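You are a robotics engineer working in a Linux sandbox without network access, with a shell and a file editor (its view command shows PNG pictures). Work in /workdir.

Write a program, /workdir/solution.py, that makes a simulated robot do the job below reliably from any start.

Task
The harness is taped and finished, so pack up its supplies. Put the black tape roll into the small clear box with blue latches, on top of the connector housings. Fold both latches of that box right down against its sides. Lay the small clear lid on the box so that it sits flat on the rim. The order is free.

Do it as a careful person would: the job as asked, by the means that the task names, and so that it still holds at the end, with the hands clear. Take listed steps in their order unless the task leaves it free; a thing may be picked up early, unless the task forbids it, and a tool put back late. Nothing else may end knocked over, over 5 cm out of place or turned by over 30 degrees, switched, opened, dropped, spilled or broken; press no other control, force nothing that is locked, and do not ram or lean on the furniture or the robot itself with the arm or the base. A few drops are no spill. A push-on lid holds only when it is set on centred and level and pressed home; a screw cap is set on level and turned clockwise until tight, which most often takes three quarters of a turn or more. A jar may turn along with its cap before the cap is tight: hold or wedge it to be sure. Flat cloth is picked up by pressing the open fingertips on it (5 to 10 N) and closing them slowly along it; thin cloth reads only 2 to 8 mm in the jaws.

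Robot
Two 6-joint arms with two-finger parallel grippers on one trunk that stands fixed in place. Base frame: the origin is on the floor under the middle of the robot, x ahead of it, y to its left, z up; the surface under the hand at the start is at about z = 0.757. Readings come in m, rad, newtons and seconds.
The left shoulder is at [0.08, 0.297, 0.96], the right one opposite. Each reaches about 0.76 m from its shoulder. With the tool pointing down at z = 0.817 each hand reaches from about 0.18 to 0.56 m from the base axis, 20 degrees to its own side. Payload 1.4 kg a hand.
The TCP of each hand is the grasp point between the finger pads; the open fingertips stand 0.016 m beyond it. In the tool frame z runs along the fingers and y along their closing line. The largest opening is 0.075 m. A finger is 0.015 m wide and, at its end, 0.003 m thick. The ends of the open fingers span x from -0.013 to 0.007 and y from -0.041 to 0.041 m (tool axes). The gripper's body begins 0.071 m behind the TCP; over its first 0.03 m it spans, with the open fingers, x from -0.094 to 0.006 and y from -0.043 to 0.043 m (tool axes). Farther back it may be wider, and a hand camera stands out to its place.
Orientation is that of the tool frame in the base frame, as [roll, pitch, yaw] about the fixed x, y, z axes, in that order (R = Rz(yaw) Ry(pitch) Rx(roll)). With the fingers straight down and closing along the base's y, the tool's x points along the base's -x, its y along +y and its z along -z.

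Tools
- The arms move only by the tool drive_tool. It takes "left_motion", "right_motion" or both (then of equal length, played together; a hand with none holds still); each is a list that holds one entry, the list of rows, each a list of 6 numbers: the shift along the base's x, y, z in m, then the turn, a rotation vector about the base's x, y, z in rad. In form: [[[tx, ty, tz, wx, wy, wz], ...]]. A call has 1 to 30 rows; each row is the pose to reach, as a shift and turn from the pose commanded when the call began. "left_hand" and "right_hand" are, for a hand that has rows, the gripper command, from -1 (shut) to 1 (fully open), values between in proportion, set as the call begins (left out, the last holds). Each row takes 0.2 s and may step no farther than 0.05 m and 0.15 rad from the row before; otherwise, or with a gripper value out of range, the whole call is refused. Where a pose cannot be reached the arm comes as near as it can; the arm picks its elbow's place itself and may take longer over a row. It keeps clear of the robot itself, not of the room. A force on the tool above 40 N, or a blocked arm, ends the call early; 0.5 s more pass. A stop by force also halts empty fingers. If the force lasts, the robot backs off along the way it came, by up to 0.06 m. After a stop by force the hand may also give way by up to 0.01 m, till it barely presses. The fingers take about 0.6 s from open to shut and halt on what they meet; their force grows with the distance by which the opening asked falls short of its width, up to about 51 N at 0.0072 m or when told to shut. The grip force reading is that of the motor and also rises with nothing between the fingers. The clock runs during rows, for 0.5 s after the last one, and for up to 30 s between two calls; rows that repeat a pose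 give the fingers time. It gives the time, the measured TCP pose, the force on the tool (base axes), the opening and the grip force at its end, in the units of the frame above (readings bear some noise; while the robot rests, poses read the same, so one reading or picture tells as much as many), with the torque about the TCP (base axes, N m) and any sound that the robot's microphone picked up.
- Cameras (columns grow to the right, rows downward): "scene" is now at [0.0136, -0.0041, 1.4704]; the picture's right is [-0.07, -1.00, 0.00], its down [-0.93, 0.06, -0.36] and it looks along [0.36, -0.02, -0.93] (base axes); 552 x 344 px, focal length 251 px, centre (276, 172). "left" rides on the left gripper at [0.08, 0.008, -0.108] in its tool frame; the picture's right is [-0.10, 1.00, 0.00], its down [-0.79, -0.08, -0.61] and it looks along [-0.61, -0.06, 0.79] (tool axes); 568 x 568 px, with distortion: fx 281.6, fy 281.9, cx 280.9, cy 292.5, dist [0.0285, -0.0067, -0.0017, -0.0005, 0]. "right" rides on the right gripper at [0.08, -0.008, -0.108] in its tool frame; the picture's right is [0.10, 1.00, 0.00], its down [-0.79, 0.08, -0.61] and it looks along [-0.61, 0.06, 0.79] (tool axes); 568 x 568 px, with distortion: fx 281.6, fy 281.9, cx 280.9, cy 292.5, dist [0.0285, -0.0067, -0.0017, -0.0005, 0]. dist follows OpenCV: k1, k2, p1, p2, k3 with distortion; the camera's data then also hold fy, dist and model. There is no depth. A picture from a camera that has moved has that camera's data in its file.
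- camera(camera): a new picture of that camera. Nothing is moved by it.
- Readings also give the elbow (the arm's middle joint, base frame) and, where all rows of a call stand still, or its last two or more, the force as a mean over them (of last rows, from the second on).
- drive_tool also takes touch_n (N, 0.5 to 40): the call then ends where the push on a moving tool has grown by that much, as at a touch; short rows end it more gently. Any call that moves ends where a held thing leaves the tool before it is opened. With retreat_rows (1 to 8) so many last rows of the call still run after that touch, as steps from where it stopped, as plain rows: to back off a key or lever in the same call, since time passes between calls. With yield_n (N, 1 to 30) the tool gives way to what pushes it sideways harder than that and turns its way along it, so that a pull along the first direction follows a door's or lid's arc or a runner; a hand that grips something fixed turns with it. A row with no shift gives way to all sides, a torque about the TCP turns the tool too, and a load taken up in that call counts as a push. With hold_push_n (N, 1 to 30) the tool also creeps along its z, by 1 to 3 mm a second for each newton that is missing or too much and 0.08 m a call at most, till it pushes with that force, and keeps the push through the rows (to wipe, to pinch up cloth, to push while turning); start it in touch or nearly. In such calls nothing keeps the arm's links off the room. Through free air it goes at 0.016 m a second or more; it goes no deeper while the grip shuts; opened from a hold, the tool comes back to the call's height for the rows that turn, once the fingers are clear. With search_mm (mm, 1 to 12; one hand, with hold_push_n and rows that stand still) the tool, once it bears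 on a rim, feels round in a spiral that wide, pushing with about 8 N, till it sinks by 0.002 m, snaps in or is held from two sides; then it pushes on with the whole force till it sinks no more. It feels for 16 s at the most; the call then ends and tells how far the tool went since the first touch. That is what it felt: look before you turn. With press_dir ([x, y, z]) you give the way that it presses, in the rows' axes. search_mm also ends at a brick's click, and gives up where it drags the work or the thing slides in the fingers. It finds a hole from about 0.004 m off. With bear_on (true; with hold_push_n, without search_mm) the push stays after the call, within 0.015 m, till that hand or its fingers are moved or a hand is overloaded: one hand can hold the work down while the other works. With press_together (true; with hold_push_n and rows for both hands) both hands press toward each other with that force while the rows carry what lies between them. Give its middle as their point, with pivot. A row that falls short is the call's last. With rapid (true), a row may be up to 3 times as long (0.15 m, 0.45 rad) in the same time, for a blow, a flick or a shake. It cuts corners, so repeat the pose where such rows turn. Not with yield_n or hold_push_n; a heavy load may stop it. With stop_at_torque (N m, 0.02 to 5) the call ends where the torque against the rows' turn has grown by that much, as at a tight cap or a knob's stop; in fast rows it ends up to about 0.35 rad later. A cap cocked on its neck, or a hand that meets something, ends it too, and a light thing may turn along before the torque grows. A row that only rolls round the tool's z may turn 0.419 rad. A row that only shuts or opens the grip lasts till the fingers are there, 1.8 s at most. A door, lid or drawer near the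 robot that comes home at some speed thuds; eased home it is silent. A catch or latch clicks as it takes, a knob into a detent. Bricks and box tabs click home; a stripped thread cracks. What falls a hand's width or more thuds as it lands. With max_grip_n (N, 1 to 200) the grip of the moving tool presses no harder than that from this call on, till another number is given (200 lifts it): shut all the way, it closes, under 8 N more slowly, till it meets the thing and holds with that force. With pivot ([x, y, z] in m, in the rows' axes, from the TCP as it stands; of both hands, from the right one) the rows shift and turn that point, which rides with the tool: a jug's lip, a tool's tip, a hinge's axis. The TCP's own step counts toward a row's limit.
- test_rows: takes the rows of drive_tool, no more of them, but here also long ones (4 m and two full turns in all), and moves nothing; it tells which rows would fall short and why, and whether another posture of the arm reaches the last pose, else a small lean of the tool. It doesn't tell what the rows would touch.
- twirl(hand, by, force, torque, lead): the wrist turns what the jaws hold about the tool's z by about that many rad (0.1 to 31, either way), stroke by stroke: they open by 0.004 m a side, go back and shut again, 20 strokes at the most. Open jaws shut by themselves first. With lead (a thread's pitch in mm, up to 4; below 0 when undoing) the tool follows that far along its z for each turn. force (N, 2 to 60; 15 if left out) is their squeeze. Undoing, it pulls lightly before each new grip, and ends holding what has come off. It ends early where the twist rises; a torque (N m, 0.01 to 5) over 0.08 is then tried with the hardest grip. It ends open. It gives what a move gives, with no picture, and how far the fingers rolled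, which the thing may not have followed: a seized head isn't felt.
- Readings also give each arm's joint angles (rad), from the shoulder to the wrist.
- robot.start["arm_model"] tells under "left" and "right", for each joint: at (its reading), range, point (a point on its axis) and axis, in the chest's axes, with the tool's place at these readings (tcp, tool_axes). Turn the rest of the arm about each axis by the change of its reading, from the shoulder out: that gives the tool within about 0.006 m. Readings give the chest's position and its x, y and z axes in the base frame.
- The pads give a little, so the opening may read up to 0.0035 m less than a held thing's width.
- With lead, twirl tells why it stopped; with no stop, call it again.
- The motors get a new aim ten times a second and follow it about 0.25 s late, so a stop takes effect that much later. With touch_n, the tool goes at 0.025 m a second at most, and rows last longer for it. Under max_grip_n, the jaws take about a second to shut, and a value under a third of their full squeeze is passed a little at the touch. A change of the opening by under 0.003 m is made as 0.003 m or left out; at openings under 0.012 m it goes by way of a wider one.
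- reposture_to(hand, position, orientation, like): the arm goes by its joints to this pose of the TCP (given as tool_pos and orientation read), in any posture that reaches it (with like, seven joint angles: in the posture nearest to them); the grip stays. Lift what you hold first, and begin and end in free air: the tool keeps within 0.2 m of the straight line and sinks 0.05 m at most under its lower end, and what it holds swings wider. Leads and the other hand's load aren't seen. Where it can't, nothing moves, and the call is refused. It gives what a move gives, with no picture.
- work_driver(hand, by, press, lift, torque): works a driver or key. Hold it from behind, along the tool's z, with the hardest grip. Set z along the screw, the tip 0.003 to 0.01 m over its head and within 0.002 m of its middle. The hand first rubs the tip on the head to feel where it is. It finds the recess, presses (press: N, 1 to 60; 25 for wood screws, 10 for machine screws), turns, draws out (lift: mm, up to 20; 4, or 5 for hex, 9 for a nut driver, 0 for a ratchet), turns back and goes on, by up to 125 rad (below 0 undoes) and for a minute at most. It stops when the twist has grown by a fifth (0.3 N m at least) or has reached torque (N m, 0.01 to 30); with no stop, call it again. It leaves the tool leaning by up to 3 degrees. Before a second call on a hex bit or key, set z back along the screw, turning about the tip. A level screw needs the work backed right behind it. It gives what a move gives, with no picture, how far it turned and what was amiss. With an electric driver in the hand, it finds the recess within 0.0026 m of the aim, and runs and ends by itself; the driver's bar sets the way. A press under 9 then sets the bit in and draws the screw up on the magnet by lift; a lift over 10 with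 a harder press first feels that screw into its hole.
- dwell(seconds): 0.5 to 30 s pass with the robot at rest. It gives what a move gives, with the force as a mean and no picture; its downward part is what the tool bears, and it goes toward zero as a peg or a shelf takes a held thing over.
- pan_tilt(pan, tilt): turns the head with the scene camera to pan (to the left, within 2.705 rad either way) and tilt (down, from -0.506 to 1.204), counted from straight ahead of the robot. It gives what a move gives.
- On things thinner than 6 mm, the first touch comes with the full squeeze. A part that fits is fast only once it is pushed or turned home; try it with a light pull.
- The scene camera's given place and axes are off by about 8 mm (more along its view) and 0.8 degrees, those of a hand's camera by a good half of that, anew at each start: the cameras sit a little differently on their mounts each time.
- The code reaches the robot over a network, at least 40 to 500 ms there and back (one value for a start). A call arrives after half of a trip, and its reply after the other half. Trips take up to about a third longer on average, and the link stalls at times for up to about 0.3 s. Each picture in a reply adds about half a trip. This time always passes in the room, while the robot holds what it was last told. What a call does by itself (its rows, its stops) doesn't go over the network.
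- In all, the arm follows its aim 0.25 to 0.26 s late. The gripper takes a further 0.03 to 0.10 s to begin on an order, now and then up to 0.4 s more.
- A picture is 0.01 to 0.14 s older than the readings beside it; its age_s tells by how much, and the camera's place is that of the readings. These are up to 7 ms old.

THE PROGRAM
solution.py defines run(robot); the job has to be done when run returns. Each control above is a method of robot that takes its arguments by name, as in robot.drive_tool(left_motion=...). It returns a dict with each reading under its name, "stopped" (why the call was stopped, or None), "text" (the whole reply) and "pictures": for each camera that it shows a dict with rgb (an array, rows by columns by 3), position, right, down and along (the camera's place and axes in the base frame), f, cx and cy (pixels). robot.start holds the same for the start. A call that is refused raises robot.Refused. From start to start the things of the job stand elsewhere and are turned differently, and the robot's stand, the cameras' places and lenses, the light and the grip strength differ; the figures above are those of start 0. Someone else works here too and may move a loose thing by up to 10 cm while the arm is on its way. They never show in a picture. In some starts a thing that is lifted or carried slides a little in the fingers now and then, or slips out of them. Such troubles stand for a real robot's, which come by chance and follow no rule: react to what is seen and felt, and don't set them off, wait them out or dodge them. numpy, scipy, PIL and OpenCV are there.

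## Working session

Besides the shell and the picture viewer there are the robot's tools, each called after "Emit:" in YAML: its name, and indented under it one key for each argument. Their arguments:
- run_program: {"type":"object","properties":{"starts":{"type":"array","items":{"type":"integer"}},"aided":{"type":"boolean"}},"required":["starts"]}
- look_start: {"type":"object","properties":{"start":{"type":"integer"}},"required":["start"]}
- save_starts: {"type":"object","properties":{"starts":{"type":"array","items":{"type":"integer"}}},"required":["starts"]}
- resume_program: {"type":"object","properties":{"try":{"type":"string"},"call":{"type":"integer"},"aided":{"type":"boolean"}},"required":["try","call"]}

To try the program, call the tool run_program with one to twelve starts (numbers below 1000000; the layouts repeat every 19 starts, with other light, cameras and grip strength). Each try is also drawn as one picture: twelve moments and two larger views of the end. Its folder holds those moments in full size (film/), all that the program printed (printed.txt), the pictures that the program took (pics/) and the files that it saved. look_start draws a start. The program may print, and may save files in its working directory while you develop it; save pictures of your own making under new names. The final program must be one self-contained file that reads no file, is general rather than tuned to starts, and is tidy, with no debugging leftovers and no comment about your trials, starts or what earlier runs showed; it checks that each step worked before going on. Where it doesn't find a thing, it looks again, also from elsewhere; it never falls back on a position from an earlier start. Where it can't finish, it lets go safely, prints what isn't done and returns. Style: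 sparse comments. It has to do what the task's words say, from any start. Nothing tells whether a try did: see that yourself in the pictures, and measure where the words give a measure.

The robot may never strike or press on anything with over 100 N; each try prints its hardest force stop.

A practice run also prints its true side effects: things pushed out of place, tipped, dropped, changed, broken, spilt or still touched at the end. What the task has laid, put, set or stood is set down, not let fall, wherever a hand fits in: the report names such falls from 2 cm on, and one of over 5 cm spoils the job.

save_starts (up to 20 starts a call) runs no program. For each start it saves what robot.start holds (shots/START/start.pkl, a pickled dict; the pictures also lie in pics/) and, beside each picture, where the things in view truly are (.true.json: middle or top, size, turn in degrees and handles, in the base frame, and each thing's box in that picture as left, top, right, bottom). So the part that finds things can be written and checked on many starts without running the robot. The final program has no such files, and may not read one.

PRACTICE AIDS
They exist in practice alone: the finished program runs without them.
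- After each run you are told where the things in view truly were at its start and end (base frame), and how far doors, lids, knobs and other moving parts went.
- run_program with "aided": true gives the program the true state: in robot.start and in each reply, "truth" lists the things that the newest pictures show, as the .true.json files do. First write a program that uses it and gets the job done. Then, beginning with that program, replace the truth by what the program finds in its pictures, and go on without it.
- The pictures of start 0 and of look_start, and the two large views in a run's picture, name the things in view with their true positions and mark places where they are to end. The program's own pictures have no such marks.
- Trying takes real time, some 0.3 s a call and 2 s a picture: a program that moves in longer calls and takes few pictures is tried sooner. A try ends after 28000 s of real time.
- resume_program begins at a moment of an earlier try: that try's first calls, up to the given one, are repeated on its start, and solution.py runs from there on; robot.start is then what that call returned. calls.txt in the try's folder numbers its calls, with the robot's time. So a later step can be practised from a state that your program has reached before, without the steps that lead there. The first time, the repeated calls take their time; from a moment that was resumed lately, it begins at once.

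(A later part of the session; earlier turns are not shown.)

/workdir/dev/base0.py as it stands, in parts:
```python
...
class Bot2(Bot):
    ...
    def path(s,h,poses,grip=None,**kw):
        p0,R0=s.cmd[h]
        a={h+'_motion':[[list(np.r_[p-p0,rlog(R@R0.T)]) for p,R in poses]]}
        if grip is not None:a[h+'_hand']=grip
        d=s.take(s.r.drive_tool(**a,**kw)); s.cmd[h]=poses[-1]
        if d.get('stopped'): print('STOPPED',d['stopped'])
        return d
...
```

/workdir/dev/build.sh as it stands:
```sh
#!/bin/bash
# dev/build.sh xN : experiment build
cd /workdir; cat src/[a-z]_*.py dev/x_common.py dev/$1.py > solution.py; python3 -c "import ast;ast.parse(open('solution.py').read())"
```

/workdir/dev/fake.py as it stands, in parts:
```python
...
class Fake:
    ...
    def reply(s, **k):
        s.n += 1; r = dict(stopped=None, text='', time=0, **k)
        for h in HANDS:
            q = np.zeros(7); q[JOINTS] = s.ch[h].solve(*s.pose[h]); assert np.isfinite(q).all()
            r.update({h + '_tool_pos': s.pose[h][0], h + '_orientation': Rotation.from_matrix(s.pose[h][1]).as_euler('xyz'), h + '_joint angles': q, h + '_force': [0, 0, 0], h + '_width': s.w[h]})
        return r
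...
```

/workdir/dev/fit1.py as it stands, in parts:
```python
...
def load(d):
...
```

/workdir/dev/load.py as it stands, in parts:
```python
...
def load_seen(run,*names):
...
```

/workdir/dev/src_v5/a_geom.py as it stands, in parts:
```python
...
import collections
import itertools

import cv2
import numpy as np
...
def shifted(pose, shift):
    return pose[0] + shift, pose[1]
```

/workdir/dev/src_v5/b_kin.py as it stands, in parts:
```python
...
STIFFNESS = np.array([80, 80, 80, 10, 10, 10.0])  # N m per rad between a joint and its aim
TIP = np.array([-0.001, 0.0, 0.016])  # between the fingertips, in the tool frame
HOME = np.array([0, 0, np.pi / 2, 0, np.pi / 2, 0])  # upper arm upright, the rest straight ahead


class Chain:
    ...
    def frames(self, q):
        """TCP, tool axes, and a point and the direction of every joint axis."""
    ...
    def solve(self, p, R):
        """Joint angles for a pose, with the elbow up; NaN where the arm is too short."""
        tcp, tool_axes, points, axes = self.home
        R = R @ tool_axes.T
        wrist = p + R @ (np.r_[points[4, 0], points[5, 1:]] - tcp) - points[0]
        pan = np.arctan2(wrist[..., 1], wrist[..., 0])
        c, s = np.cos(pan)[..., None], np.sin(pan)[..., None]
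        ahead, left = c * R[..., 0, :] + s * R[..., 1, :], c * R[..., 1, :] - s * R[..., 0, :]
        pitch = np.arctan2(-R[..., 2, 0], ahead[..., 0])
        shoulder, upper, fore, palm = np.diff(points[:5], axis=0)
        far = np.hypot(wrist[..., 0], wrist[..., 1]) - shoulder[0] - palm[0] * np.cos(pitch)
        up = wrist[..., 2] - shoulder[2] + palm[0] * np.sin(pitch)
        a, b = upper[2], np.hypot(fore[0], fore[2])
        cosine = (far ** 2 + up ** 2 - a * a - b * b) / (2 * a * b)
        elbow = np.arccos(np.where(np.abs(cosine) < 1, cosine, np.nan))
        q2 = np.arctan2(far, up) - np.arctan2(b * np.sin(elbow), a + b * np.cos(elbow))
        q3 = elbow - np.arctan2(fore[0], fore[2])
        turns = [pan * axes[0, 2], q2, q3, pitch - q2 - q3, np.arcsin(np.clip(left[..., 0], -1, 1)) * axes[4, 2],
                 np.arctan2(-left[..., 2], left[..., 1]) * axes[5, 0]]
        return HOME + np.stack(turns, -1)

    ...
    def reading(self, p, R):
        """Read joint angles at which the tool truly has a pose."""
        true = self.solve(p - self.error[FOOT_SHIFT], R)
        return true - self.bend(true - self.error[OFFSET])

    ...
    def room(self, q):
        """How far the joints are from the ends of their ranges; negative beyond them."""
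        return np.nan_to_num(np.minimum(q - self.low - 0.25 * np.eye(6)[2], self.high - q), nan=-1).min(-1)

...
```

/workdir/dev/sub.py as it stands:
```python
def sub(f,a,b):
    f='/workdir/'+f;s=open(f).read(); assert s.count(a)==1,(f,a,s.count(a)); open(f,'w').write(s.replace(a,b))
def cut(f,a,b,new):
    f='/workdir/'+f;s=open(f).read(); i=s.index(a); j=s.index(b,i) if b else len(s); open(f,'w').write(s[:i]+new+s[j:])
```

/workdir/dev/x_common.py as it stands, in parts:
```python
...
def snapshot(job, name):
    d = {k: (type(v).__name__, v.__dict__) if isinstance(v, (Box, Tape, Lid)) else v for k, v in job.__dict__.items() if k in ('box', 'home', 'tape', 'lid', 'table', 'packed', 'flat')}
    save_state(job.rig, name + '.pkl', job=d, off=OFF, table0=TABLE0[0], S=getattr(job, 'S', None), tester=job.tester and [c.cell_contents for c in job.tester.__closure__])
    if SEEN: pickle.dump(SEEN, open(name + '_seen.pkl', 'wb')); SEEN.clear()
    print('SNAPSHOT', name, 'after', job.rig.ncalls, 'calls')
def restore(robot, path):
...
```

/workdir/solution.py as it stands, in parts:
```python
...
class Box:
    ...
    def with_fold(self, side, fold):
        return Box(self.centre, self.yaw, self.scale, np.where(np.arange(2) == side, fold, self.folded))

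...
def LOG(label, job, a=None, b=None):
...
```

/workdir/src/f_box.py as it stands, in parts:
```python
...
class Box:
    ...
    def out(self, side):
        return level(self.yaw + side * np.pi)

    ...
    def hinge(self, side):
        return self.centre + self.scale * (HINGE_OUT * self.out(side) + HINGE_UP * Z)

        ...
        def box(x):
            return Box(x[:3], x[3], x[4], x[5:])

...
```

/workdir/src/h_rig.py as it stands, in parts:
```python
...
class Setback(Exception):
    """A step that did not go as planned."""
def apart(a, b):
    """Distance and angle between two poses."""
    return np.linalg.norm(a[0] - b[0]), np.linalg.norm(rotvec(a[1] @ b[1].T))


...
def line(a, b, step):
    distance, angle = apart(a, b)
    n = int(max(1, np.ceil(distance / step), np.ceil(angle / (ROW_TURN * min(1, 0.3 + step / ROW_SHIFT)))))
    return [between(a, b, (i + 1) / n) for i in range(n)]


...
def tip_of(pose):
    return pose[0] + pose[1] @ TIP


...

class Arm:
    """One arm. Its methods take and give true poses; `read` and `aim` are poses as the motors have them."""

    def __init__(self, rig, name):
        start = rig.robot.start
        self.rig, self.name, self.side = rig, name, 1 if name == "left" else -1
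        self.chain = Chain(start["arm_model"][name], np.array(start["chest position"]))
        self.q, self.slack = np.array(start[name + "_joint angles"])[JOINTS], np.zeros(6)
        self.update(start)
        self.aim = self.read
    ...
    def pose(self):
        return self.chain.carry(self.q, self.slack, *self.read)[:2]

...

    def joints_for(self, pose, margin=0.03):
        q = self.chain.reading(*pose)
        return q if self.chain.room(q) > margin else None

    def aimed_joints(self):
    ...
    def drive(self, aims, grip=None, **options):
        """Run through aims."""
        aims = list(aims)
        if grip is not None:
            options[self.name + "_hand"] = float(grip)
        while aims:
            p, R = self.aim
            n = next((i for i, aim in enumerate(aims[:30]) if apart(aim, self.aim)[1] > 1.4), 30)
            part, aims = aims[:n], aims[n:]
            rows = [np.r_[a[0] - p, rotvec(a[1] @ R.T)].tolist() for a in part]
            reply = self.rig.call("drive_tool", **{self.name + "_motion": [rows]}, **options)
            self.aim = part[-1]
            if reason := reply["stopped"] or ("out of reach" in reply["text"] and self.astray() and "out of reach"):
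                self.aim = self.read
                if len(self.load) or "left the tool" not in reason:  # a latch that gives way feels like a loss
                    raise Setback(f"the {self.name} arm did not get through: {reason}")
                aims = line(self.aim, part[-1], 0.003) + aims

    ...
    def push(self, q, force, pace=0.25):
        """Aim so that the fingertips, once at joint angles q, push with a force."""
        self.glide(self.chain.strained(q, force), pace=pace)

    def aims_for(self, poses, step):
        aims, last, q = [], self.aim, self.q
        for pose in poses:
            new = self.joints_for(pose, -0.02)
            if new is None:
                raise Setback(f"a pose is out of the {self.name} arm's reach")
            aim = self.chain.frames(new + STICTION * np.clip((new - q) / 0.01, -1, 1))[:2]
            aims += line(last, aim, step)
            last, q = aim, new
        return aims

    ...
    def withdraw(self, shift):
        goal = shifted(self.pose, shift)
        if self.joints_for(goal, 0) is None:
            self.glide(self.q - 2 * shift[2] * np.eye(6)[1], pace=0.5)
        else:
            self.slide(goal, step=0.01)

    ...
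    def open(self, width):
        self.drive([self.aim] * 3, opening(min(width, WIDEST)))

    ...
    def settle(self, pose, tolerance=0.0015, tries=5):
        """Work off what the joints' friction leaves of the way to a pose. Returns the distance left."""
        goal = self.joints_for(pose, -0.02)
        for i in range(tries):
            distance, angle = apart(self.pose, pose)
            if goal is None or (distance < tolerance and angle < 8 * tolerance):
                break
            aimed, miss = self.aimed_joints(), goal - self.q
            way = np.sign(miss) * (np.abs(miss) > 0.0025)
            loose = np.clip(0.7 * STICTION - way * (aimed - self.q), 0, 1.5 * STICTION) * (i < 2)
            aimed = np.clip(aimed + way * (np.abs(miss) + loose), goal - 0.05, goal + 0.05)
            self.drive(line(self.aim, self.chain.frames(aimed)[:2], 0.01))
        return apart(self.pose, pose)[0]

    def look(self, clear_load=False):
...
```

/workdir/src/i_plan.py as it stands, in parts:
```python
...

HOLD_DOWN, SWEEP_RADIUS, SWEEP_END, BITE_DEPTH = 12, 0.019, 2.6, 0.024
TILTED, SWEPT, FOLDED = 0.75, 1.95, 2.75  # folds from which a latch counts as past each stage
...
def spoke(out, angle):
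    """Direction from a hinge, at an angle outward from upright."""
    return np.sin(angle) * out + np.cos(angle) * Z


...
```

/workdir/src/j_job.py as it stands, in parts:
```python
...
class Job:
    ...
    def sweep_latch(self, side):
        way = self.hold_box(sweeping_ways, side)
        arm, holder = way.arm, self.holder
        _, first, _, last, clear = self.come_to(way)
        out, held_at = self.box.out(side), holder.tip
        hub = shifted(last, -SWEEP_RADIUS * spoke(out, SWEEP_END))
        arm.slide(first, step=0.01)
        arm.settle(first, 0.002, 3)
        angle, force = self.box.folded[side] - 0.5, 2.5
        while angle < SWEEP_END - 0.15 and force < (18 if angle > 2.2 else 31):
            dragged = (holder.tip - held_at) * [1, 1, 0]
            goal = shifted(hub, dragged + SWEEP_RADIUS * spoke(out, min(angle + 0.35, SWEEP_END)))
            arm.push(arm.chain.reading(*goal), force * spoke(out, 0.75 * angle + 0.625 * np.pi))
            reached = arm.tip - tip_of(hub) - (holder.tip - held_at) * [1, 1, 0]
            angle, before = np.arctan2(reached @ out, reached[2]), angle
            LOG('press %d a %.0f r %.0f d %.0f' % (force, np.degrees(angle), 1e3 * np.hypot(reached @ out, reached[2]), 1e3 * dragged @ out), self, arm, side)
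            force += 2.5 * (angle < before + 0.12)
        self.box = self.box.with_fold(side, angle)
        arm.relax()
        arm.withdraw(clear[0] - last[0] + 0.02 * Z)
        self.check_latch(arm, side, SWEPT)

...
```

```bash
cd /workdir && grep SNAP runs/038_start6/log.txt | head -3; sed -n 1,30p runs/038_start6/log.txt | cut -c1-330 | tail -14; grep -B3 "CRASH" runs/038_start3/log.txt | cut -c1-300; cat > dev/x13.py <<'E'


def run(robot):
    job = restore(robot, '/workdir/runs/038_start6/obs1.pkl')
    job.check_latch = lambda *a: None
    import types
    relax = Arm.relax
    def stop(arm): raise Setback('stop')
    Arm.relax = stop
    try:
        job.sweep_latch(0)
    except Setback as e: print(e)
    w = job.way; out = job.box.out(0); A = np.c_[out, np.cross(Z, out), Z]
    print(w.arm.name, w.cost, 'z', w.poses[1][1][:, 2] @ A, 'x', w.poses[1][1][:, 0] @ A, 'tip', (tip_of(w.poses[1]) - job.box.hinge(0)) @ A, (w.arm.tip - job.box.hinge(0)) @ A, w.arm.pose[1][:, 2] @ A)
    snapshot(job, 'end')
E
bash dev/build.sh x13
```

```text
SNAPSHOT obs0 after 64 calls
SNAPSHOT obs1 after 137 calls
SNAPSHOT obs2 after 199 calls
obs2 8 err -0 1 0.4 folds 111 -0 true 106 0 agree [0.98 0.81] box 506 -70 -144
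  tape [0. 0. 9.] 0.23 lid [-1. -0. -9.] 0.7 [30. 35. 23. 21.] | true tape 221 175 z 9 yaw -15 tilt 0  lid 165 -31 z 10 yaw -85 tilt 0
SNAPSHOT obs2 after 199 calls
chk err 1 -1 -0.7 folds 111 1 true 106 0 agree [0.92 0.94] box 506 -70 -144
took r w 2.7; held r w 2.7; chk err -1 -0 0.1 folds 110 1 true 106 0 agree [0.94 0.71] box 506 -69 -145
2 a 105 r 18 d 0; 2 a 107 r 18 d 0; 5 a 112 r 18 d 0; 7 a 116 r 18 d 0; 10 a 122 r 17 d -0; 12 a 127 r 16 d -0; 15 a 128 r 15 d -0; 17 a 146 r 16 d -1; chk err 0 -2 0.3 folds 120 0 true 113 0 agree [0.95 0.7 ] box 505 -70 -145
chk err 2 1 0.2 folds 119 2 true 113 0 agree [0.9  0.71] box 505 -69 -145
   STOPPED drive_tool stopped in row 3 (left hand): the held thing left the tool; the commanded pose is now the measured one
   TEXT 238 stopped in row 3 (left hand): the held thing left the tool; the commanded pose is now the measured one
bite     l tip 2 -1 folds [163.   0.] w 11.6 F [ 2. -2.  6.] | box [0.523, -0.079] -147.0 tilt 0
flat     l tip -4 -13 folds [180.   0.] w 11.9 F [-1.  1. -0.] | box [0.521, -0.081] -146.0 tilt 0
chk err -8 8 -0.6 folds 180 2 true 180 0 agree [0.71 0.57] box 521 -81 -146
chk err -1 0 0.4 folds 179 -1 true 180 0 agree [0.91 0.89] box 521 -81 -146
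took l w 2.4; held l w 2.4; chk err -1 -1 0.3 folds 177 -1 true 180 0 agree [0.96 0.95] box 522 -82 -146
took l w 2.6; held l w 2.6; chk err -2 -2 -0.3 folds 178 -1 true 180 0 agree [0.96 0.69] box 546 108 130
pinched r w 8.3; tilted r w 8.6; chk err -1 -8 -1.1 folds 178 74 true 180 67 agree [0.74 0.75] box 545 106 131
chk err 6 5 -0.6 folds 179 73 true 180 67 agree [0.97 0.85] box 545 106 131
Setback CRASH Traceback (most recent call last):
```

Emit:
resume_program:
  try: "038_start6"
  call: 137
  aided: true

```text
start 6: the program ran to its end; ended at 336 s after 29 calls; force stops 0; side effects: small box is still touched; small box latch a is still touched; picture: runs/039_start6/film.png
truly, at the start (base frame, m): left latch of the small parts box middle [0.558, -0.036, 0.814], turned to 180.0 degrees (shut 0.0, open 180.0); right latch of the small parts box middle [0.459, -0.114, 0.814], turned to 180.0 degrees (shut 0.0, open 180.0); insulating tape middle [0.43, -0.342, 0.759], turned 21.0 degrees; small parts box middle [0.508, -0.075, 0.778], turned -142.0 degrees; small box lid middle [0.354, -0.142, 0.76], turned -49.0 degrees; small box rim top [0.508, -0.075, 0.805], turned -142.0 degrees; grey lead terminal farther from the olive bench middle [0.496, -0.312, 0.752], turned 159.0 degrees; connector housing middle [0.456, -0.058, 0.759], turned 146.0 degrees; connector housing middle [0.494, -0.106, 0.759], turned -33.0 degrees; connector housing middle [0.475, -0.082, 0.759], turned -43.0 degrees; connector housing middle [0.513, -0.13, 0.759], turned -165.0 degrees; connector housing middle [0.48, -0.039, 0.759], turned 125.0 degrees; connector housing middle [0.504, -0.02, 0.759], turned -141.0 degrees; connector housing middle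 [0.518, -0.087, 0.759], turned -142.0 degrees; connector housing middle [0.499, -0.063, 0.759], turned -123.0 degrees; connector housing middle [0.537, -0.111, 0.759], turned -73.0 degrees
truly, at the end (base frame, m): left latch of the small parts box middle [0.57, -0.025, 0.799], turned to 86.9 degrees (shut 0.0, open 180.0); right latch of the small parts box middle [0.457, -0.11, 0.814], turned to 180.0 degrees (shut 0.0, open 180.0); insulating tape middle [0.43, -0.342, 0.759], turned 21.0 degrees; small parts box middle [0.507, -0.072, 0.777], turned -143.0 degrees; small box lid middle [0.354, -0.142, 0.76], turned -49.0 degrees; small box rim top [0.507, -0.072, 0.805], turned -143.0 degrees; connector housing middle [0.509, -0.126, 0.759], turned -166.0 degrees; connector housing middle [0.534, -0.108, 0.759], turned -75.0 degrees; connector housing middle [0.491, -0.102, 0.759], turned -35.0 degrees; connector housing middle [0.504, -0.017, 0.759], turned -143.0 degrees; connector housing middle [0.522, -0.041, 0.759], turned 105.0 degrees; connector housing middle [0.516, -0.084, 0.759], turned -144.0 degrees; connector housing middle [0.559, -0.09, 0.759], turned -29.0 degrees; connector housing middle [0.54, -0.066, 0.759], turned 15.0 degrees; 6-way harness connector middle [0.574, 0.07, 0.755], turned -141.0 degrees; connector housing middle [0.479, -0.035, 0.759], turned 124.0 degrees
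truly, parts that move: left latch of the small parts box turns from 0 (shut) to 180 (open) degrees: 180 at the start, 86.9 to 180 on the way, 86.9 at the end; right latch of the small parts box turns from 0 (shut) to 180 (open) degrees: 180 at the start, 180 to 180 on the way, 180 at the end; tester power switch turns from -22 (shut) to 22 (open) degrees: -22 at the start, -22 to -22 on the way, -22 at the end
chk err 1 -1 -0.6 folds 98 1 true 93 0 agree [0.94 0.94] box 507 -72 -143
took     r  w 2.4 F [-4. -1. -1.] | box [0.509, -0.073] -143.0 tilt 2
held     r  w 2.7 F [-5. -3.  9.] | box [0.508, -0.072] -143.0 tilt 0
chk err 1 0 0.2 folds 97 1 true 93 0 agree [0.9  0.71] box 508 -72 -143
press 2 a 89 r 18 d -0 l tip 18 6 folds [93.  0.] w 0.0 F [-8.  2.  2.] | box [0.508, -0.072] -143.0 tilt 0
press 2 a 94 r 19 d -0 l tip 19 4 folds [93.  0.] w 0.0 F [ 2. -2.  4.] | box [0.508, -0.072] -143.0 tilt 0
press 5 a 101 r 18 d 0 l tip 17 2 folds [93.  0.] w 0.0 F [ 5. -1.  6.] | box [0.508, -0.072] -144.0 tilt 0
press 7 a 101 r 17 d -0 l tip 16 2 folds [93.  0.] w 0.0 F [3. 0. 8.] | box [0.508, -0.072] -144.0 tilt 0
press 10 a 105 r 16 d -0 l tip 15 1 folds [93.  0.] w 0.0 F [ 4.  0. 11.] | box [0.508, -0.072] -143.0 tilt 0
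press 12 a 112 r 16 d -0 l tip 14 -0 folds [93.  0.] w 0.0 F [ 3.  1. 13.] | box [0.508, -0.072] -143.0 tilt 0
press 12 a 117 r 13 d -0 l tip 11 -0 folds [93.  0.] w 0.0 F [ 2.  2. 14.] | box [0.507, -0.072] -143.0 tilt 0
press 15 a 154 r 7 d -1 l tip 2 -1 folds [93.  0.] w 0.0 F [-0.  2. 15.] | box [0.507, -0.072] -143.0 tilt 0
stop
left 0.8936939358293667 z [-0.376  -0.6377 -0.6723] x [-0.2977  0.7702 -0.5641] tip [0.0145 0.0231 0.0176] [ 0.002   0.0248 -0.0005] [-0.4047 -0.6382 -0.6549]
SNAPSHOT end after 29 calls
```

```bash
cd /workdir && export OMP_NUM_THREADS=1 OPENBLAS_NUM_THREADS=1 && cat dev/dry.py dev/x7.py; python3 - <<'E'
exec(open('/workdir/dev/load.py').read())
np.set_printoptions(precision=3)
S=load_seen('038_start3','obs0');c=S[0][1].chain
print(c.low,c.high)
for q3 in np.arange(-0.1,1.0,0.1):
    q=HOME.copy();q[2]=q3;P=c.frames(q)[2];print(round(q3,2),round(np.linalg.norm(P[3]-P[1]),4),c.room(q).round(2))
E
```

```text
import sys
exec(open('/workdir/solution.py').read()); exec(open('/workdir/dev/fake.py').read())
LOG=snapshot=lambda *a,**k:None
_travel=Arm.travel;_glide=Arm.glide
def travel(s,goal,blocks,grip=None):
    def glide(*g,**k):
        path=joint_path([s.q,*g],0.03);c=s.clearance(path,blocks);OUT.append('%s%.0f'%(s.name[0],c.min()*1e3)) if c.min()<0.006 else 0;_glide(s,*g,**k)
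    s.glide=glide
    try:_travel(s,goal,blocks,grip)
    finally: del s.glide
Arm.travel=travel
_go=Job.go_to
def go(s,way): OUT.append('%s:%s%.1f'%(sys._getframe(2).f_code.co_name[:5],way.arm.name[0],way.cost));_go(s,way)
Job.go_to=go
def shut(s,f):
    n=sys._getframe(1).f_code.co_name
    s.width=s.rig.robot.w[s.name]=dict(take_box=0.0025,tilt_latch=0.008,squeeze_latch=0.0127).get(n) or np.mean(sys._getframe(1).f_locals['widths'])
Arm.shut=shut
_res=resume;keep=Box.refined,Box.fits,Tape.refined,Tape.agreement,spot_tape,Lid.refined
def resume(r):
    global spot_tape
    Box.refined,Box.fits,Tape.refined,Tape.agreement,spot_tape,Lid.refined=keep
    j=_res(r);Box.refined=Tape.refined=Lid.refined=lambda s,*a:s;Box.fits=Tape.agreement=lambda *a:1;spot_tape=lambda v,m,r:Tape(m);return j
for s in map(int,sys.argv[1:]):
    r=Fake(s); r.S=s; D=pickle.load(open(f'/workdir/cal/{s}.pkl','rb'));OUT=[]
    for h,a in zip(HANDS,D['arms']): r.pose[h]=a[1]
    r.start.update(r.reply()); t=time.time()
    run(r); print(*OUT,'calls',r.n,'%.0fs'%(time.time()-t))


def run(robot):
    job = resume(robot); QUIET[0] = True
    try:
        job.fold_latches(); snapshot(job, 'latched')
        job.pack_tape(); snapshot(job, 'packed')
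        job.lay_lid(); snapshot(job, 'laid')
    except Setback as e:
        print('SETBACK', e); snapshot(job, 'setback')
        return
    for arm in job.arms: job.park(arm)
[-2.583 -1.536  0.035 -1.536  0.035 -2.059] [3.019 2.059 3.054 1.536 3.107 2.059]
-0.1 0.5089 -0.38
0.0 0.5126 -0.28
0.1 0.515 -0.18
0.2 0.5162 -0.08
0.3 0.5161 0.02
0.4 0.5146 0.12
0.5 0.5119 0.22
0.6 0.508 0.32
0.7 0.5027 0.42
0.8 0.4962 0.52
0.9 0.4884 0.62
```

```bash
cd /workdir && export OMP_NUM_THREADS=1 OPENBLAS_NUM_THREADS=1 && grep -h "out of reach" runs/03*/log.txt runs/0[23]*/printed.txt | grep TEXT | cut -c1-250 | sed 's/TEXT [0-9]*//' | sort | uniq | shuf -n 8 --random-source=solution.py; python3 - <<'E'
import sys;sys.path.insert(0,'dev')
from sub import *
sub('src/b_kin.py','''        elbow = np.arccos(np.where(np.abs(cosine) < 1, cosine, np.nan))''','''        elbow = np.arccos(np.where(cosine < 1.06, np.clip(cosine, -1, 0.995), np.nan))''')
sub('src/b_kin.py','NaN where the arm is too short.','NaN where the arm is much too short.')
sub('src/b_kin.py','''        """How far the joints are from the ends of their ranges; negative beyond them."""
        return np.nan_to_num(np.minimum(q - self.low - 0.25 * np.eye(6)[2], self.high - q), nan=-1).min(-1)''','''        """How far the joints are from the ends of their ranges and the arm from full stretch; negative beyond."""
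        ends = np.minimum(q - self.low, self.high - q).min(-1)
        return np.nan_to_num(np.minimum(ends, (q[..., 2] - STRAIGHT_ELBOW) ** 2), nan=-1)''')
sub('src/b_kin.py','''the rest straight ahead
''','''the rest straight ahead
STRAIGHT_ELBOW = 0.24
''')
sub('src/i_plan.py','= 12, 0.019, 2.6, 0.024','= 12, 0.021, 2.6, 0.024')
cut('src/j_job.py','        angle, force = self.box.folded[side] - 0.5, 2.5','        self.box = self.box.with_fold(side, angle)','''        angle, force = self.box.folded[side] - 0.5, 2.5
        while angle < SWEEP_END - 0.1 and force < (21 if angle > 2.25 else 31):
            dragged = (holder.tip - held_at) * [1, 1, 0]
            goal = shifted(hub, dragged + SWEEP_RADIUS * spoke(out, min(angle + 0.25, SWEEP_END - 0.2)))
            # The push leans toward the latch's lip, which keeps the fingertips far from the hinge.
            arm.push(arm.joints_for(goal), force * spoke(out, 0.6 * angle + 1.9))
            angle, before = np.arccos(np.clip((arm.tip - tip_of(hub))[2] / SWEEP_RADIUS, -1, 1)), angle
            LOG('press %d a %.0f o %.0f' % (force, np.degrees(angle), 1e3 * (arm.tip - tip_of(hub)) @ out), self, arm, side)
            force += 2.5 * (angle < before + 0.12)
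''')
sub('src/j_job.py','self.box = self.box.with_fold(side, angle)','self.box = self.box.with_fold(side, min(angle, SWEEP_END) - 0.2)')
sub('src/h_rig.py','''    def joints_for(self, pose, margin=0.03):
        q = self.chain.reading(*pose)
        return q if self.chain.room(q) > margin else None
''','''    def joints_for(self, pose):
        q = self.chain.reading(*pose)
        if self.chain.room(q) < -0.03:
            raise Setback(f"a pose is out of the {self.name} arm's reach")
        return q
''')
sub('src/h_rig.py','''            new = self.joints_for(pose, -0.02)
            if new is None:
                raise Setback(f"a pose is out of the {self.name} arm's reach")
''','''            new = self.joints_for(pose)
''')
sub('src/h_rig.py','if self.joints_for(goal, 0) is None:','if self.chain.room(self.chain.reading(*goal)) < 0:')
sub('src/h_rig.py','goal = self.joints_for(pose, -0.02)','goal = self.joints_for(pose)')
sub('src/h_rig.py','if goal is None or (distance < tolerance and angle < 8 * tolerance):','if distance < tolerance and angle < 8 * tolerance:')
sub('src/h_rig.py','''pose. Returns the distance left."""''','''pose."""''')
sub('src/h_rig.py','''        return apart(self.pose, pose)[0]
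''','')
cut('src/h_rig.py','            if reason := reply','    def glide','''            if reason := reply["stopped"] or fell_short(reply):
                self.aim = self.read
                if len(self.load) or "left the tool" not in reason:  # a latch that gives way feels like a loss
                    raise Setback(f"the {self.name} arm did not get through: {reason}")
                aims = line(self.aim, part[-1], 0.003) + aims

    def astray(self):
        distance, angle = apart(self.aim, self.read)
        return distance > 0.018 or angle > 0.06

''')
sub('src/h_rig.py','''class Arm:
''','''def fell_short(reply):
    for distance, angle in re.findall(r"short by ([\\d.]+) m and ([\\d.]+) rad", reply["text"]):
        if float(distance) > 0.01 or float(angle) > 0.08:
            return "out of reach"
    return None


class Arm:
''')
sub('src/a_geom.py','import itertools\n','import itertools\nimport re\n')
E
grep -n "joints_for" src/*.py | cut -c1-120; bash dev/build.sh x13
```

```text
    left hand out of reach, approached as far as the arm can: row 22 (row 22: the arm would meet the other arm; short by 0.022 m and 0.052 rad)
    right hand out of reach, approached as far as the arm can: row 16 (row 16: the arm would meet the other arm; short by 0.032 m and 0.052 rad)
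    left hand out of reach, approached as far as the arm can: row 1 (row 1: the arm can't take that pose from this posture; short by 0.0 m and 0.052 rad)
    right hand out of reach, approached as far as the arm can: row 9 (row 9: the arm would meet the robot's body; short by 0.001 m and 0.14 rad)
    right hand out of reach, approached as far as the arm can: row 17 (row 17: joint 4 at its end (1 is at the shoulder); short by 0.021 m and 0.035 rad)
    right hand out of reach, approached as far as the arm can: row 1 (row 1: the arm would meet the robot's body; short by 0.003 m and 0.105 rad)
    left hand out of reach, approached as far as the arm can: row 14 (row 14: the arm can't take that pose from this posture; short by 0.022 m and 0.035 rad)
    left hand out of reach, approached as far as the arm can: row 4 (row 4: the arm would meet the robot's body; short by 0.011 m and 0.035 rad)
src/h_rig.py:59:        self.rest = self.joints_for((np.array([0.2, 0.5 * self.side, 1.0]), tool(0.5 * self.side)))
src/h_rig.py:79:    def joints_for(self, pose):
src/h_rig.py:164:            new = self.joints_for(pose)
src/h_rig.py:192:        goal = self.joints_for(pose)
src/j_job.py:221:            arm.push(arm.joints_for(goal), force * spoke(out, 0.6 * angle + 1.9))
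```

Emit:
resume_program:
  try: "038_start6"
  call: 137
  aided: true

```text
start 6: the program ran to its end; ended at 328 s after 21 calls; force stops 0; side effects: small box is still touched; picture: runs/040_start6/film.png
truly, at the start (base frame, m): left latch of the small parts box middle [0.558, -0.036, 0.814], turned to 180.0 degrees (shut 0.0, open 180.0); right latch of the small parts box middle [0.459, -0.114, 0.814], turned to 180.0 degrees (shut 0.0, open 180.0); insulating tape middle [0.43, -0.342, 0.759], turned 21.0 degrees; small parts box middle [0.508, -0.075, 0.778], turned -142.0 degrees; small box lid middle [0.354, -0.142, 0.76], turned -49.0 degrees; small box rim top [0.508, -0.075, 0.805], turned -142.0 degrees; grey lead terminal farther from the olive bench middle [0.496, -0.312, 0.752], turned 159.0 degrees; connector housing middle [0.456, -0.058, 0.759], turned 146.0 degrees; connector housing middle [0.494, -0.106, 0.759], turned -33.0 degrees; connector housing middle [0.475, -0.082, 0.759], turned -43.0 degrees; connector housing middle [0.513, -0.13, 0.759], turned -165.0 degrees; connector housing middle [0.48, -0.039, 0.759], turned 125.0 degrees; connector housing middle [0.504, -0.02, 0.759], turned -141.0 degrees; connector housing middle [0.518, -0.087, 0.759], turned -142.0 degrees; connector housing middle [0.499, -0.063, 0.759], turned -123.0 degrees; connector housing middle [0.537, -0.111, 0.759], turned -73.0 degrees
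truly, at the end (base frame, m): left latch of the small parts box middle [0.571, -0.024, 0.799], turned to 87.2 degrees (shut 0.0, open 180.0); right latch of the small parts box middle [0.457, -0.107, 0.814], turned to 180.0 degrees (shut 0.0, open 180.0); insulating tape middle [0.43, -0.342, 0.759], turned 21.0 degrees; small parts box middle [0.508, -0.07, 0.778], turned -144.0 degrees; small box lid middle [0.354, -0.142, 0.76], turned -49.0 degrees; small box rim top [0.508, -0.07, 0.805], turned -144.0 degrees; 6-way harness connector middle [0.574, 0.07, 0.755], turned -141.0 degrees; connector housing middle [0.509, -0.124, 0.759], turned -167.0 degrees; connector housing middle [0.534, -0.107, 0.759], turned -76.0 degrees; connector housing middle [0.492, -0.1, 0.759], turned -35.0 degrees; connector housing middle [0.505, -0.015, 0.759], turned -143.0 degrees; connector housing middle [0.516, -0.082, 0.759], turned -144.0 degrees; connector housing middle [0.523, -0.039, 0.759], turned 105.0 degrees; connector housing middle [0.559, -0.089, 0.759], turned -30.0 degrees; black-sleeved harness branch middle [0.582, 0.117, 0.752]; connector housing middle [0.473, -0.075, 0.759], turned -45.0 degrees
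truly, parts that move: left latch of the small parts box turns from 0 (shut) to 180 (open) degrees: 180 at the start, 87.2 to 180 on the way, 87.2 at the end; right latch of the small parts box turns from 0 (shut) to 180 (open) degrees: 180 at the start, 180 to 180 on the way, 180 at the end
chk err 1 -1 -0.8 folds 98 2 true 93 0 agree [0.94 0.94] box 507 -72 -143
took     r  w 2.7 F [-2. -1.  2.] | box [0.508, -0.07] -144.0 tilt 1
held     r  w 2.7 F [-6. -2. 10.] | box [0.508, -0.071] -144.0 tilt 0
chk err -0 -1 0.5 folds 97 1 true 93 0 agree [0.91 0.71] box 508 -70 -144
press 2 a 77 o 27 l tip 27 10 folds [93.  0.] w 0.0 F [-2. -0.  2.] | box [0.508, -0.07] -144.0 tilt 0
press 2 a 79 o 27 l tip 27 10 folds [93.  0.] w 0.0 F [-9.  2.  3.] | box [0.508, -0.07] -144.0 tilt 0
press 5 a 83 o 30 l tip 29 8 folds [93.  0.] w 0.0 F [-2.  1.  4.] | box [0.508, -0.07] -144.0 tilt 0
press 7 a 180 o 35 l tip 35 -33 folds [93.  0.] w 0.0 F [ 2. -0.  1.] | box [0.508, -0.07] -144.0 tilt 0
stop
left 0.8936939358293667 z [-0.3699 -0.6413 -0.6723] x [-0.305   0.7673 -0.5641] tip [0.0162 0.0233 0.0187] [ 0.0346  0.0443 -0.0329] [-0.3077 -0.5874 -0.7485]
SNAPSHOT end after 21 calls
```

```bash
cd /workdir && python3 - <<'E'
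import sys;sys.path.insert(0,'dev')
from sub import *
sub('src/i_plan.py','= 12, 0.021, 2.6, 0.024','= 12, 0.019, 2.6, 0.024')
cut('src/j_job.py','        angle, force = self.box.folded[side] - 0.5, 2.5','        self.box = self.box.with_fold(side, min(angle','''        angle, force, slid = self.box.folded[side] - 0.5, 2.5, 0.0
        while angle < SWEEP_END - 0.1 and force < (21 if angle > 2.25 else 31):
            goal = shifted(hub, SWEEP_RADIUS * spoke(out, min(angle + 0.35, SWEEP_END - 0.15)))
            outward = np.clip(slid / 0.01, 0, 0.45)  # against the fingertips' sliding toward the hinge
            arm.push(arm.joints_for(goal), force * spoke(out, 0.62 * angle + 2.1 - outward))
            hub, held_at = shifted(hub, (holder.tip - held_at) * [1, 1, 0]), holder.tip
            reached = arm.tip - tip_of(hub)
            angle, before = np.arccos(np.clip(reached[2] / (SWEEP_RADIUS + 0.003), -1, 1)), angle
            slid = SWEEP_RADIUS * np.sin(angle) - reached @ out
            LOG('press %d a %.0f o %.0f' % (force, np.degrees(angle), 1e3 * reached @ out), self, arm, side)
            force += 2.5 * (angle < before + 0.12)
''')
E
bash dev/build.sh x13
```

```text
(no output)
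```

Emit:
resume_program:
  try: "038_start6"
  call: 137
  aided: true

```text
start 6: the program ran to its end; ended at 348 s after 38 calls; force stops 0; side effects: small box is still touched; small box latch a is still touched; picture: runs/041_start6/film.png
truly, at the start (base frame, m): left latch of the small parts box middle [0.558, -0.036, 0.814], turned to 180.0 degrees (shut 0.0, open 180.0); right latch of the small parts box middle [0.459, -0.114, 0.814], turned to 180.0 degrees (shut 0.0, open 180.0); insulating tape middle [0.43, -0.342, 0.759], turned 21.0 degrees; small parts box middle [0.508, -0.075, 0.778], turned -142.0 degrees; small box lid middle [0.354, -0.142, 0.76], turned -49.0 degrees; small box rim top [0.508, -0.075, 0.805], turned -142.0 degrees; grey lead terminal farther from the olive bench middle [0.496, -0.312, 0.752], turned 159.0 degrees; connector housing middle [0.456, -0.058, 0.759], turned 146.0 degrees; connector housing middle [0.494, -0.106, 0.759], turned -33.0 degrees; connector housing middle [0.475, -0.082, 0.759], turned -43.0 degrees; connector housing middle [0.513, -0.13, 0.759], turned -165.0 degrees; connector housing middle [0.48, -0.039, 0.759], turned 125.0 degrees; connector housing middle [0.504, -0.02, 0.759], turned -141.0 degrees; connector housing middle [0.518, -0.087, 0.759], turned -142.0 degrees; connector housing middle [0.499, -0.063, 0.759], turned -123.0 degrees; connector housing middle [0.537, -0.111, 0.759], turned -73.0 degrees
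truly, at the end (base frame, m): left latch of the small parts box middle [0.568, -0.026, 0.792], turned to 59.1 degrees (shut 0.0, open 180.0); right latch of the small parts box middle [0.456, -0.108, 0.814], turned to 180.0 degrees (shut 0.0, open 180.0); insulating tape middle [0.43, -0.342, 0.759], turned 21.0 degrees; small parts box middle [0.506, -0.071, 0.777], turned -144.0 degrees; small box lid middle [0.354, -0.142, 0.76], turned -49.0 degrees; small box rim top [0.506, -0.071, 0.805], turned -144.0 degrees; connector housing middle [0.508, -0.126, 0.759], turned -167.0 degrees; connector housing middle [0.533, -0.108, 0.759], turned -75.0 degrees; connector housing middle [0.49, -0.101, 0.759], turned -35.0 degrees; connector housing middle [0.521, -0.041, 0.759], turned 105.0 degrees; connector housing middle [0.503, -0.016, 0.759], turned -143.0 degrees; connector housing middle [0.515, -0.083, 0.759], turned -144.0 degrees; 6-way harness connector middle [0.574, 0.07, 0.755], turned -141.0 degrees; connector housing middle [0.557, -0.09, 0.759], turned -30.0 degrees; connector housing middle [0.539, -0.065, 0.759], turned 15.0 degrees; connector housing middle [0.472, -0.077, 0.759], turned -45.0 degrees
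truly, parts that move: left latch of the small parts box turns from 0 (shut) to 180 (open) degrees: 180 at the start, 59.1 to 180 on the way, 59.1 at the end; right latch of the small parts box turns from 0 (shut) to 180 (open) degrees: 180 at the start, 180 to 180 on the way, 180 at the end
chk err 1 -1 -0.5 folds 98 1 true 93 0 agree [0.93 0.94] box 507 -72 -143
took     r  w 2.7 F [ 2.  1. -0.] | box [0.509, -0.073] -144.0 tilt 1
held     r  w 2.7 F [-0. -1.  9.] | box [0.507, -0.072] -144.0 tilt 0
chk err 1 0 0.5 folds 97 1 true 93 0 agree [0.92 0.71] box 507 -72 -144
press 2 a 92 o 17 l tip 17 5 folds [93.  0.] w 0.0 F [-8.  2.  2.] | box [0.507, -0.071] -144.0 tilt 0
press 2 a 97 o 19 l tip 19 3 folds [93.  0.] w 0.0 F [ 5. -0.  4.] | box [0.507, -0.071] -144.0 tilt 0
press 5 a 98 o 18 l tip 17 2 folds [93.  0.] w 0.0 F [-6.  2.  6.] | box [0.507, -0.071] -144.0 tilt 0
press 7 a 100 o 16 l tip 16 2 folds [93.  0.] w 0.0 F [-3.  1.  8.] | box [0.507, -0.071] -144.0 tilt 0
press 10 a 105 o 17 l tip 17 -0 folds [93.  0.] w 0.0 F [ 2. -2. 10.] | box [0.507, -0.071] -144.0 tilt 0
press 12 a 106 o 18 l tip 18 -1 folds [93.  0.] w 0.0 F [ 3. -1. 13.] | box [0.507, -0.071] -144.0 tilt 0
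press 15 a 107 o 14 l tip 14 -1 folds [94.  0.] w 0.0 F [ 0.  1. 16.] | box [0.507, -0.071] -144.0 tilt 0
press 17 a 119 o 18 l tip 18 -5 folds [104.   0.] w 0.0 F [-0. -3. 17.] | box [0.507, -0.071] -144.0 tilt 0
press 17 a 135 o 12 l tip 11 -10 folds [119.   0.] w 0.0 F [ 6.  1. 16.] | box [0.507, -0.071] -144.0 tilt 0
press 17 a 132 o 12 l tip 11 -9 folds [119.   0.] w 0.0 F [ 1.  3. 16.] | box [0.507, -0.071] -144.0 tilt 0
press 20 a 138 o 9 l tip 8 -11 folds [121.   0.] w 0.0 F [-1.  2. 19.] | box [0.506, -0.071] -144.0 tilt 0
stop
left 0.8936939358293667 z [-0.3675 -0.6427 -0.6723] x [-0.3079  0.7662 -0.5641] tip [0.0143 0.0236 0.0172] [ 0.0082  0.0251 -0.011 ] [-0.3776 -0.6407 -0.6685]
SNAPSHOT end after 38 calls
```

```bash
cd /workdir && python3 - <<'E'
import sys;sys.path.insert(0,'dev')
from sub import *
sub('src/j_job.py','while angle < SWEEP_END - 0.1 and force < (21 if angle > 2.25 else 31):','while angle < SWEEP_END - 0.2 and force < (23 if angle > 2.2 else 31):')
sub('src/j_job.py','reached = arm.tip - tip_of(hub)','reached = arm.tip - tip_of(hub) + FLEX * force * Z')
sub('src/j_job.py','min(angle, SWEEP_END) - 0.2)','min(angle, SWEEP_END))')
sub('src/b_kin.py','''TIP = np.array''','''FLEX = 0.00025  # m per N by which the fingertips give without the motors seeing it
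TIP = np.array''')
E
bash dev/build.sh x14
```

```text
(no output)
```

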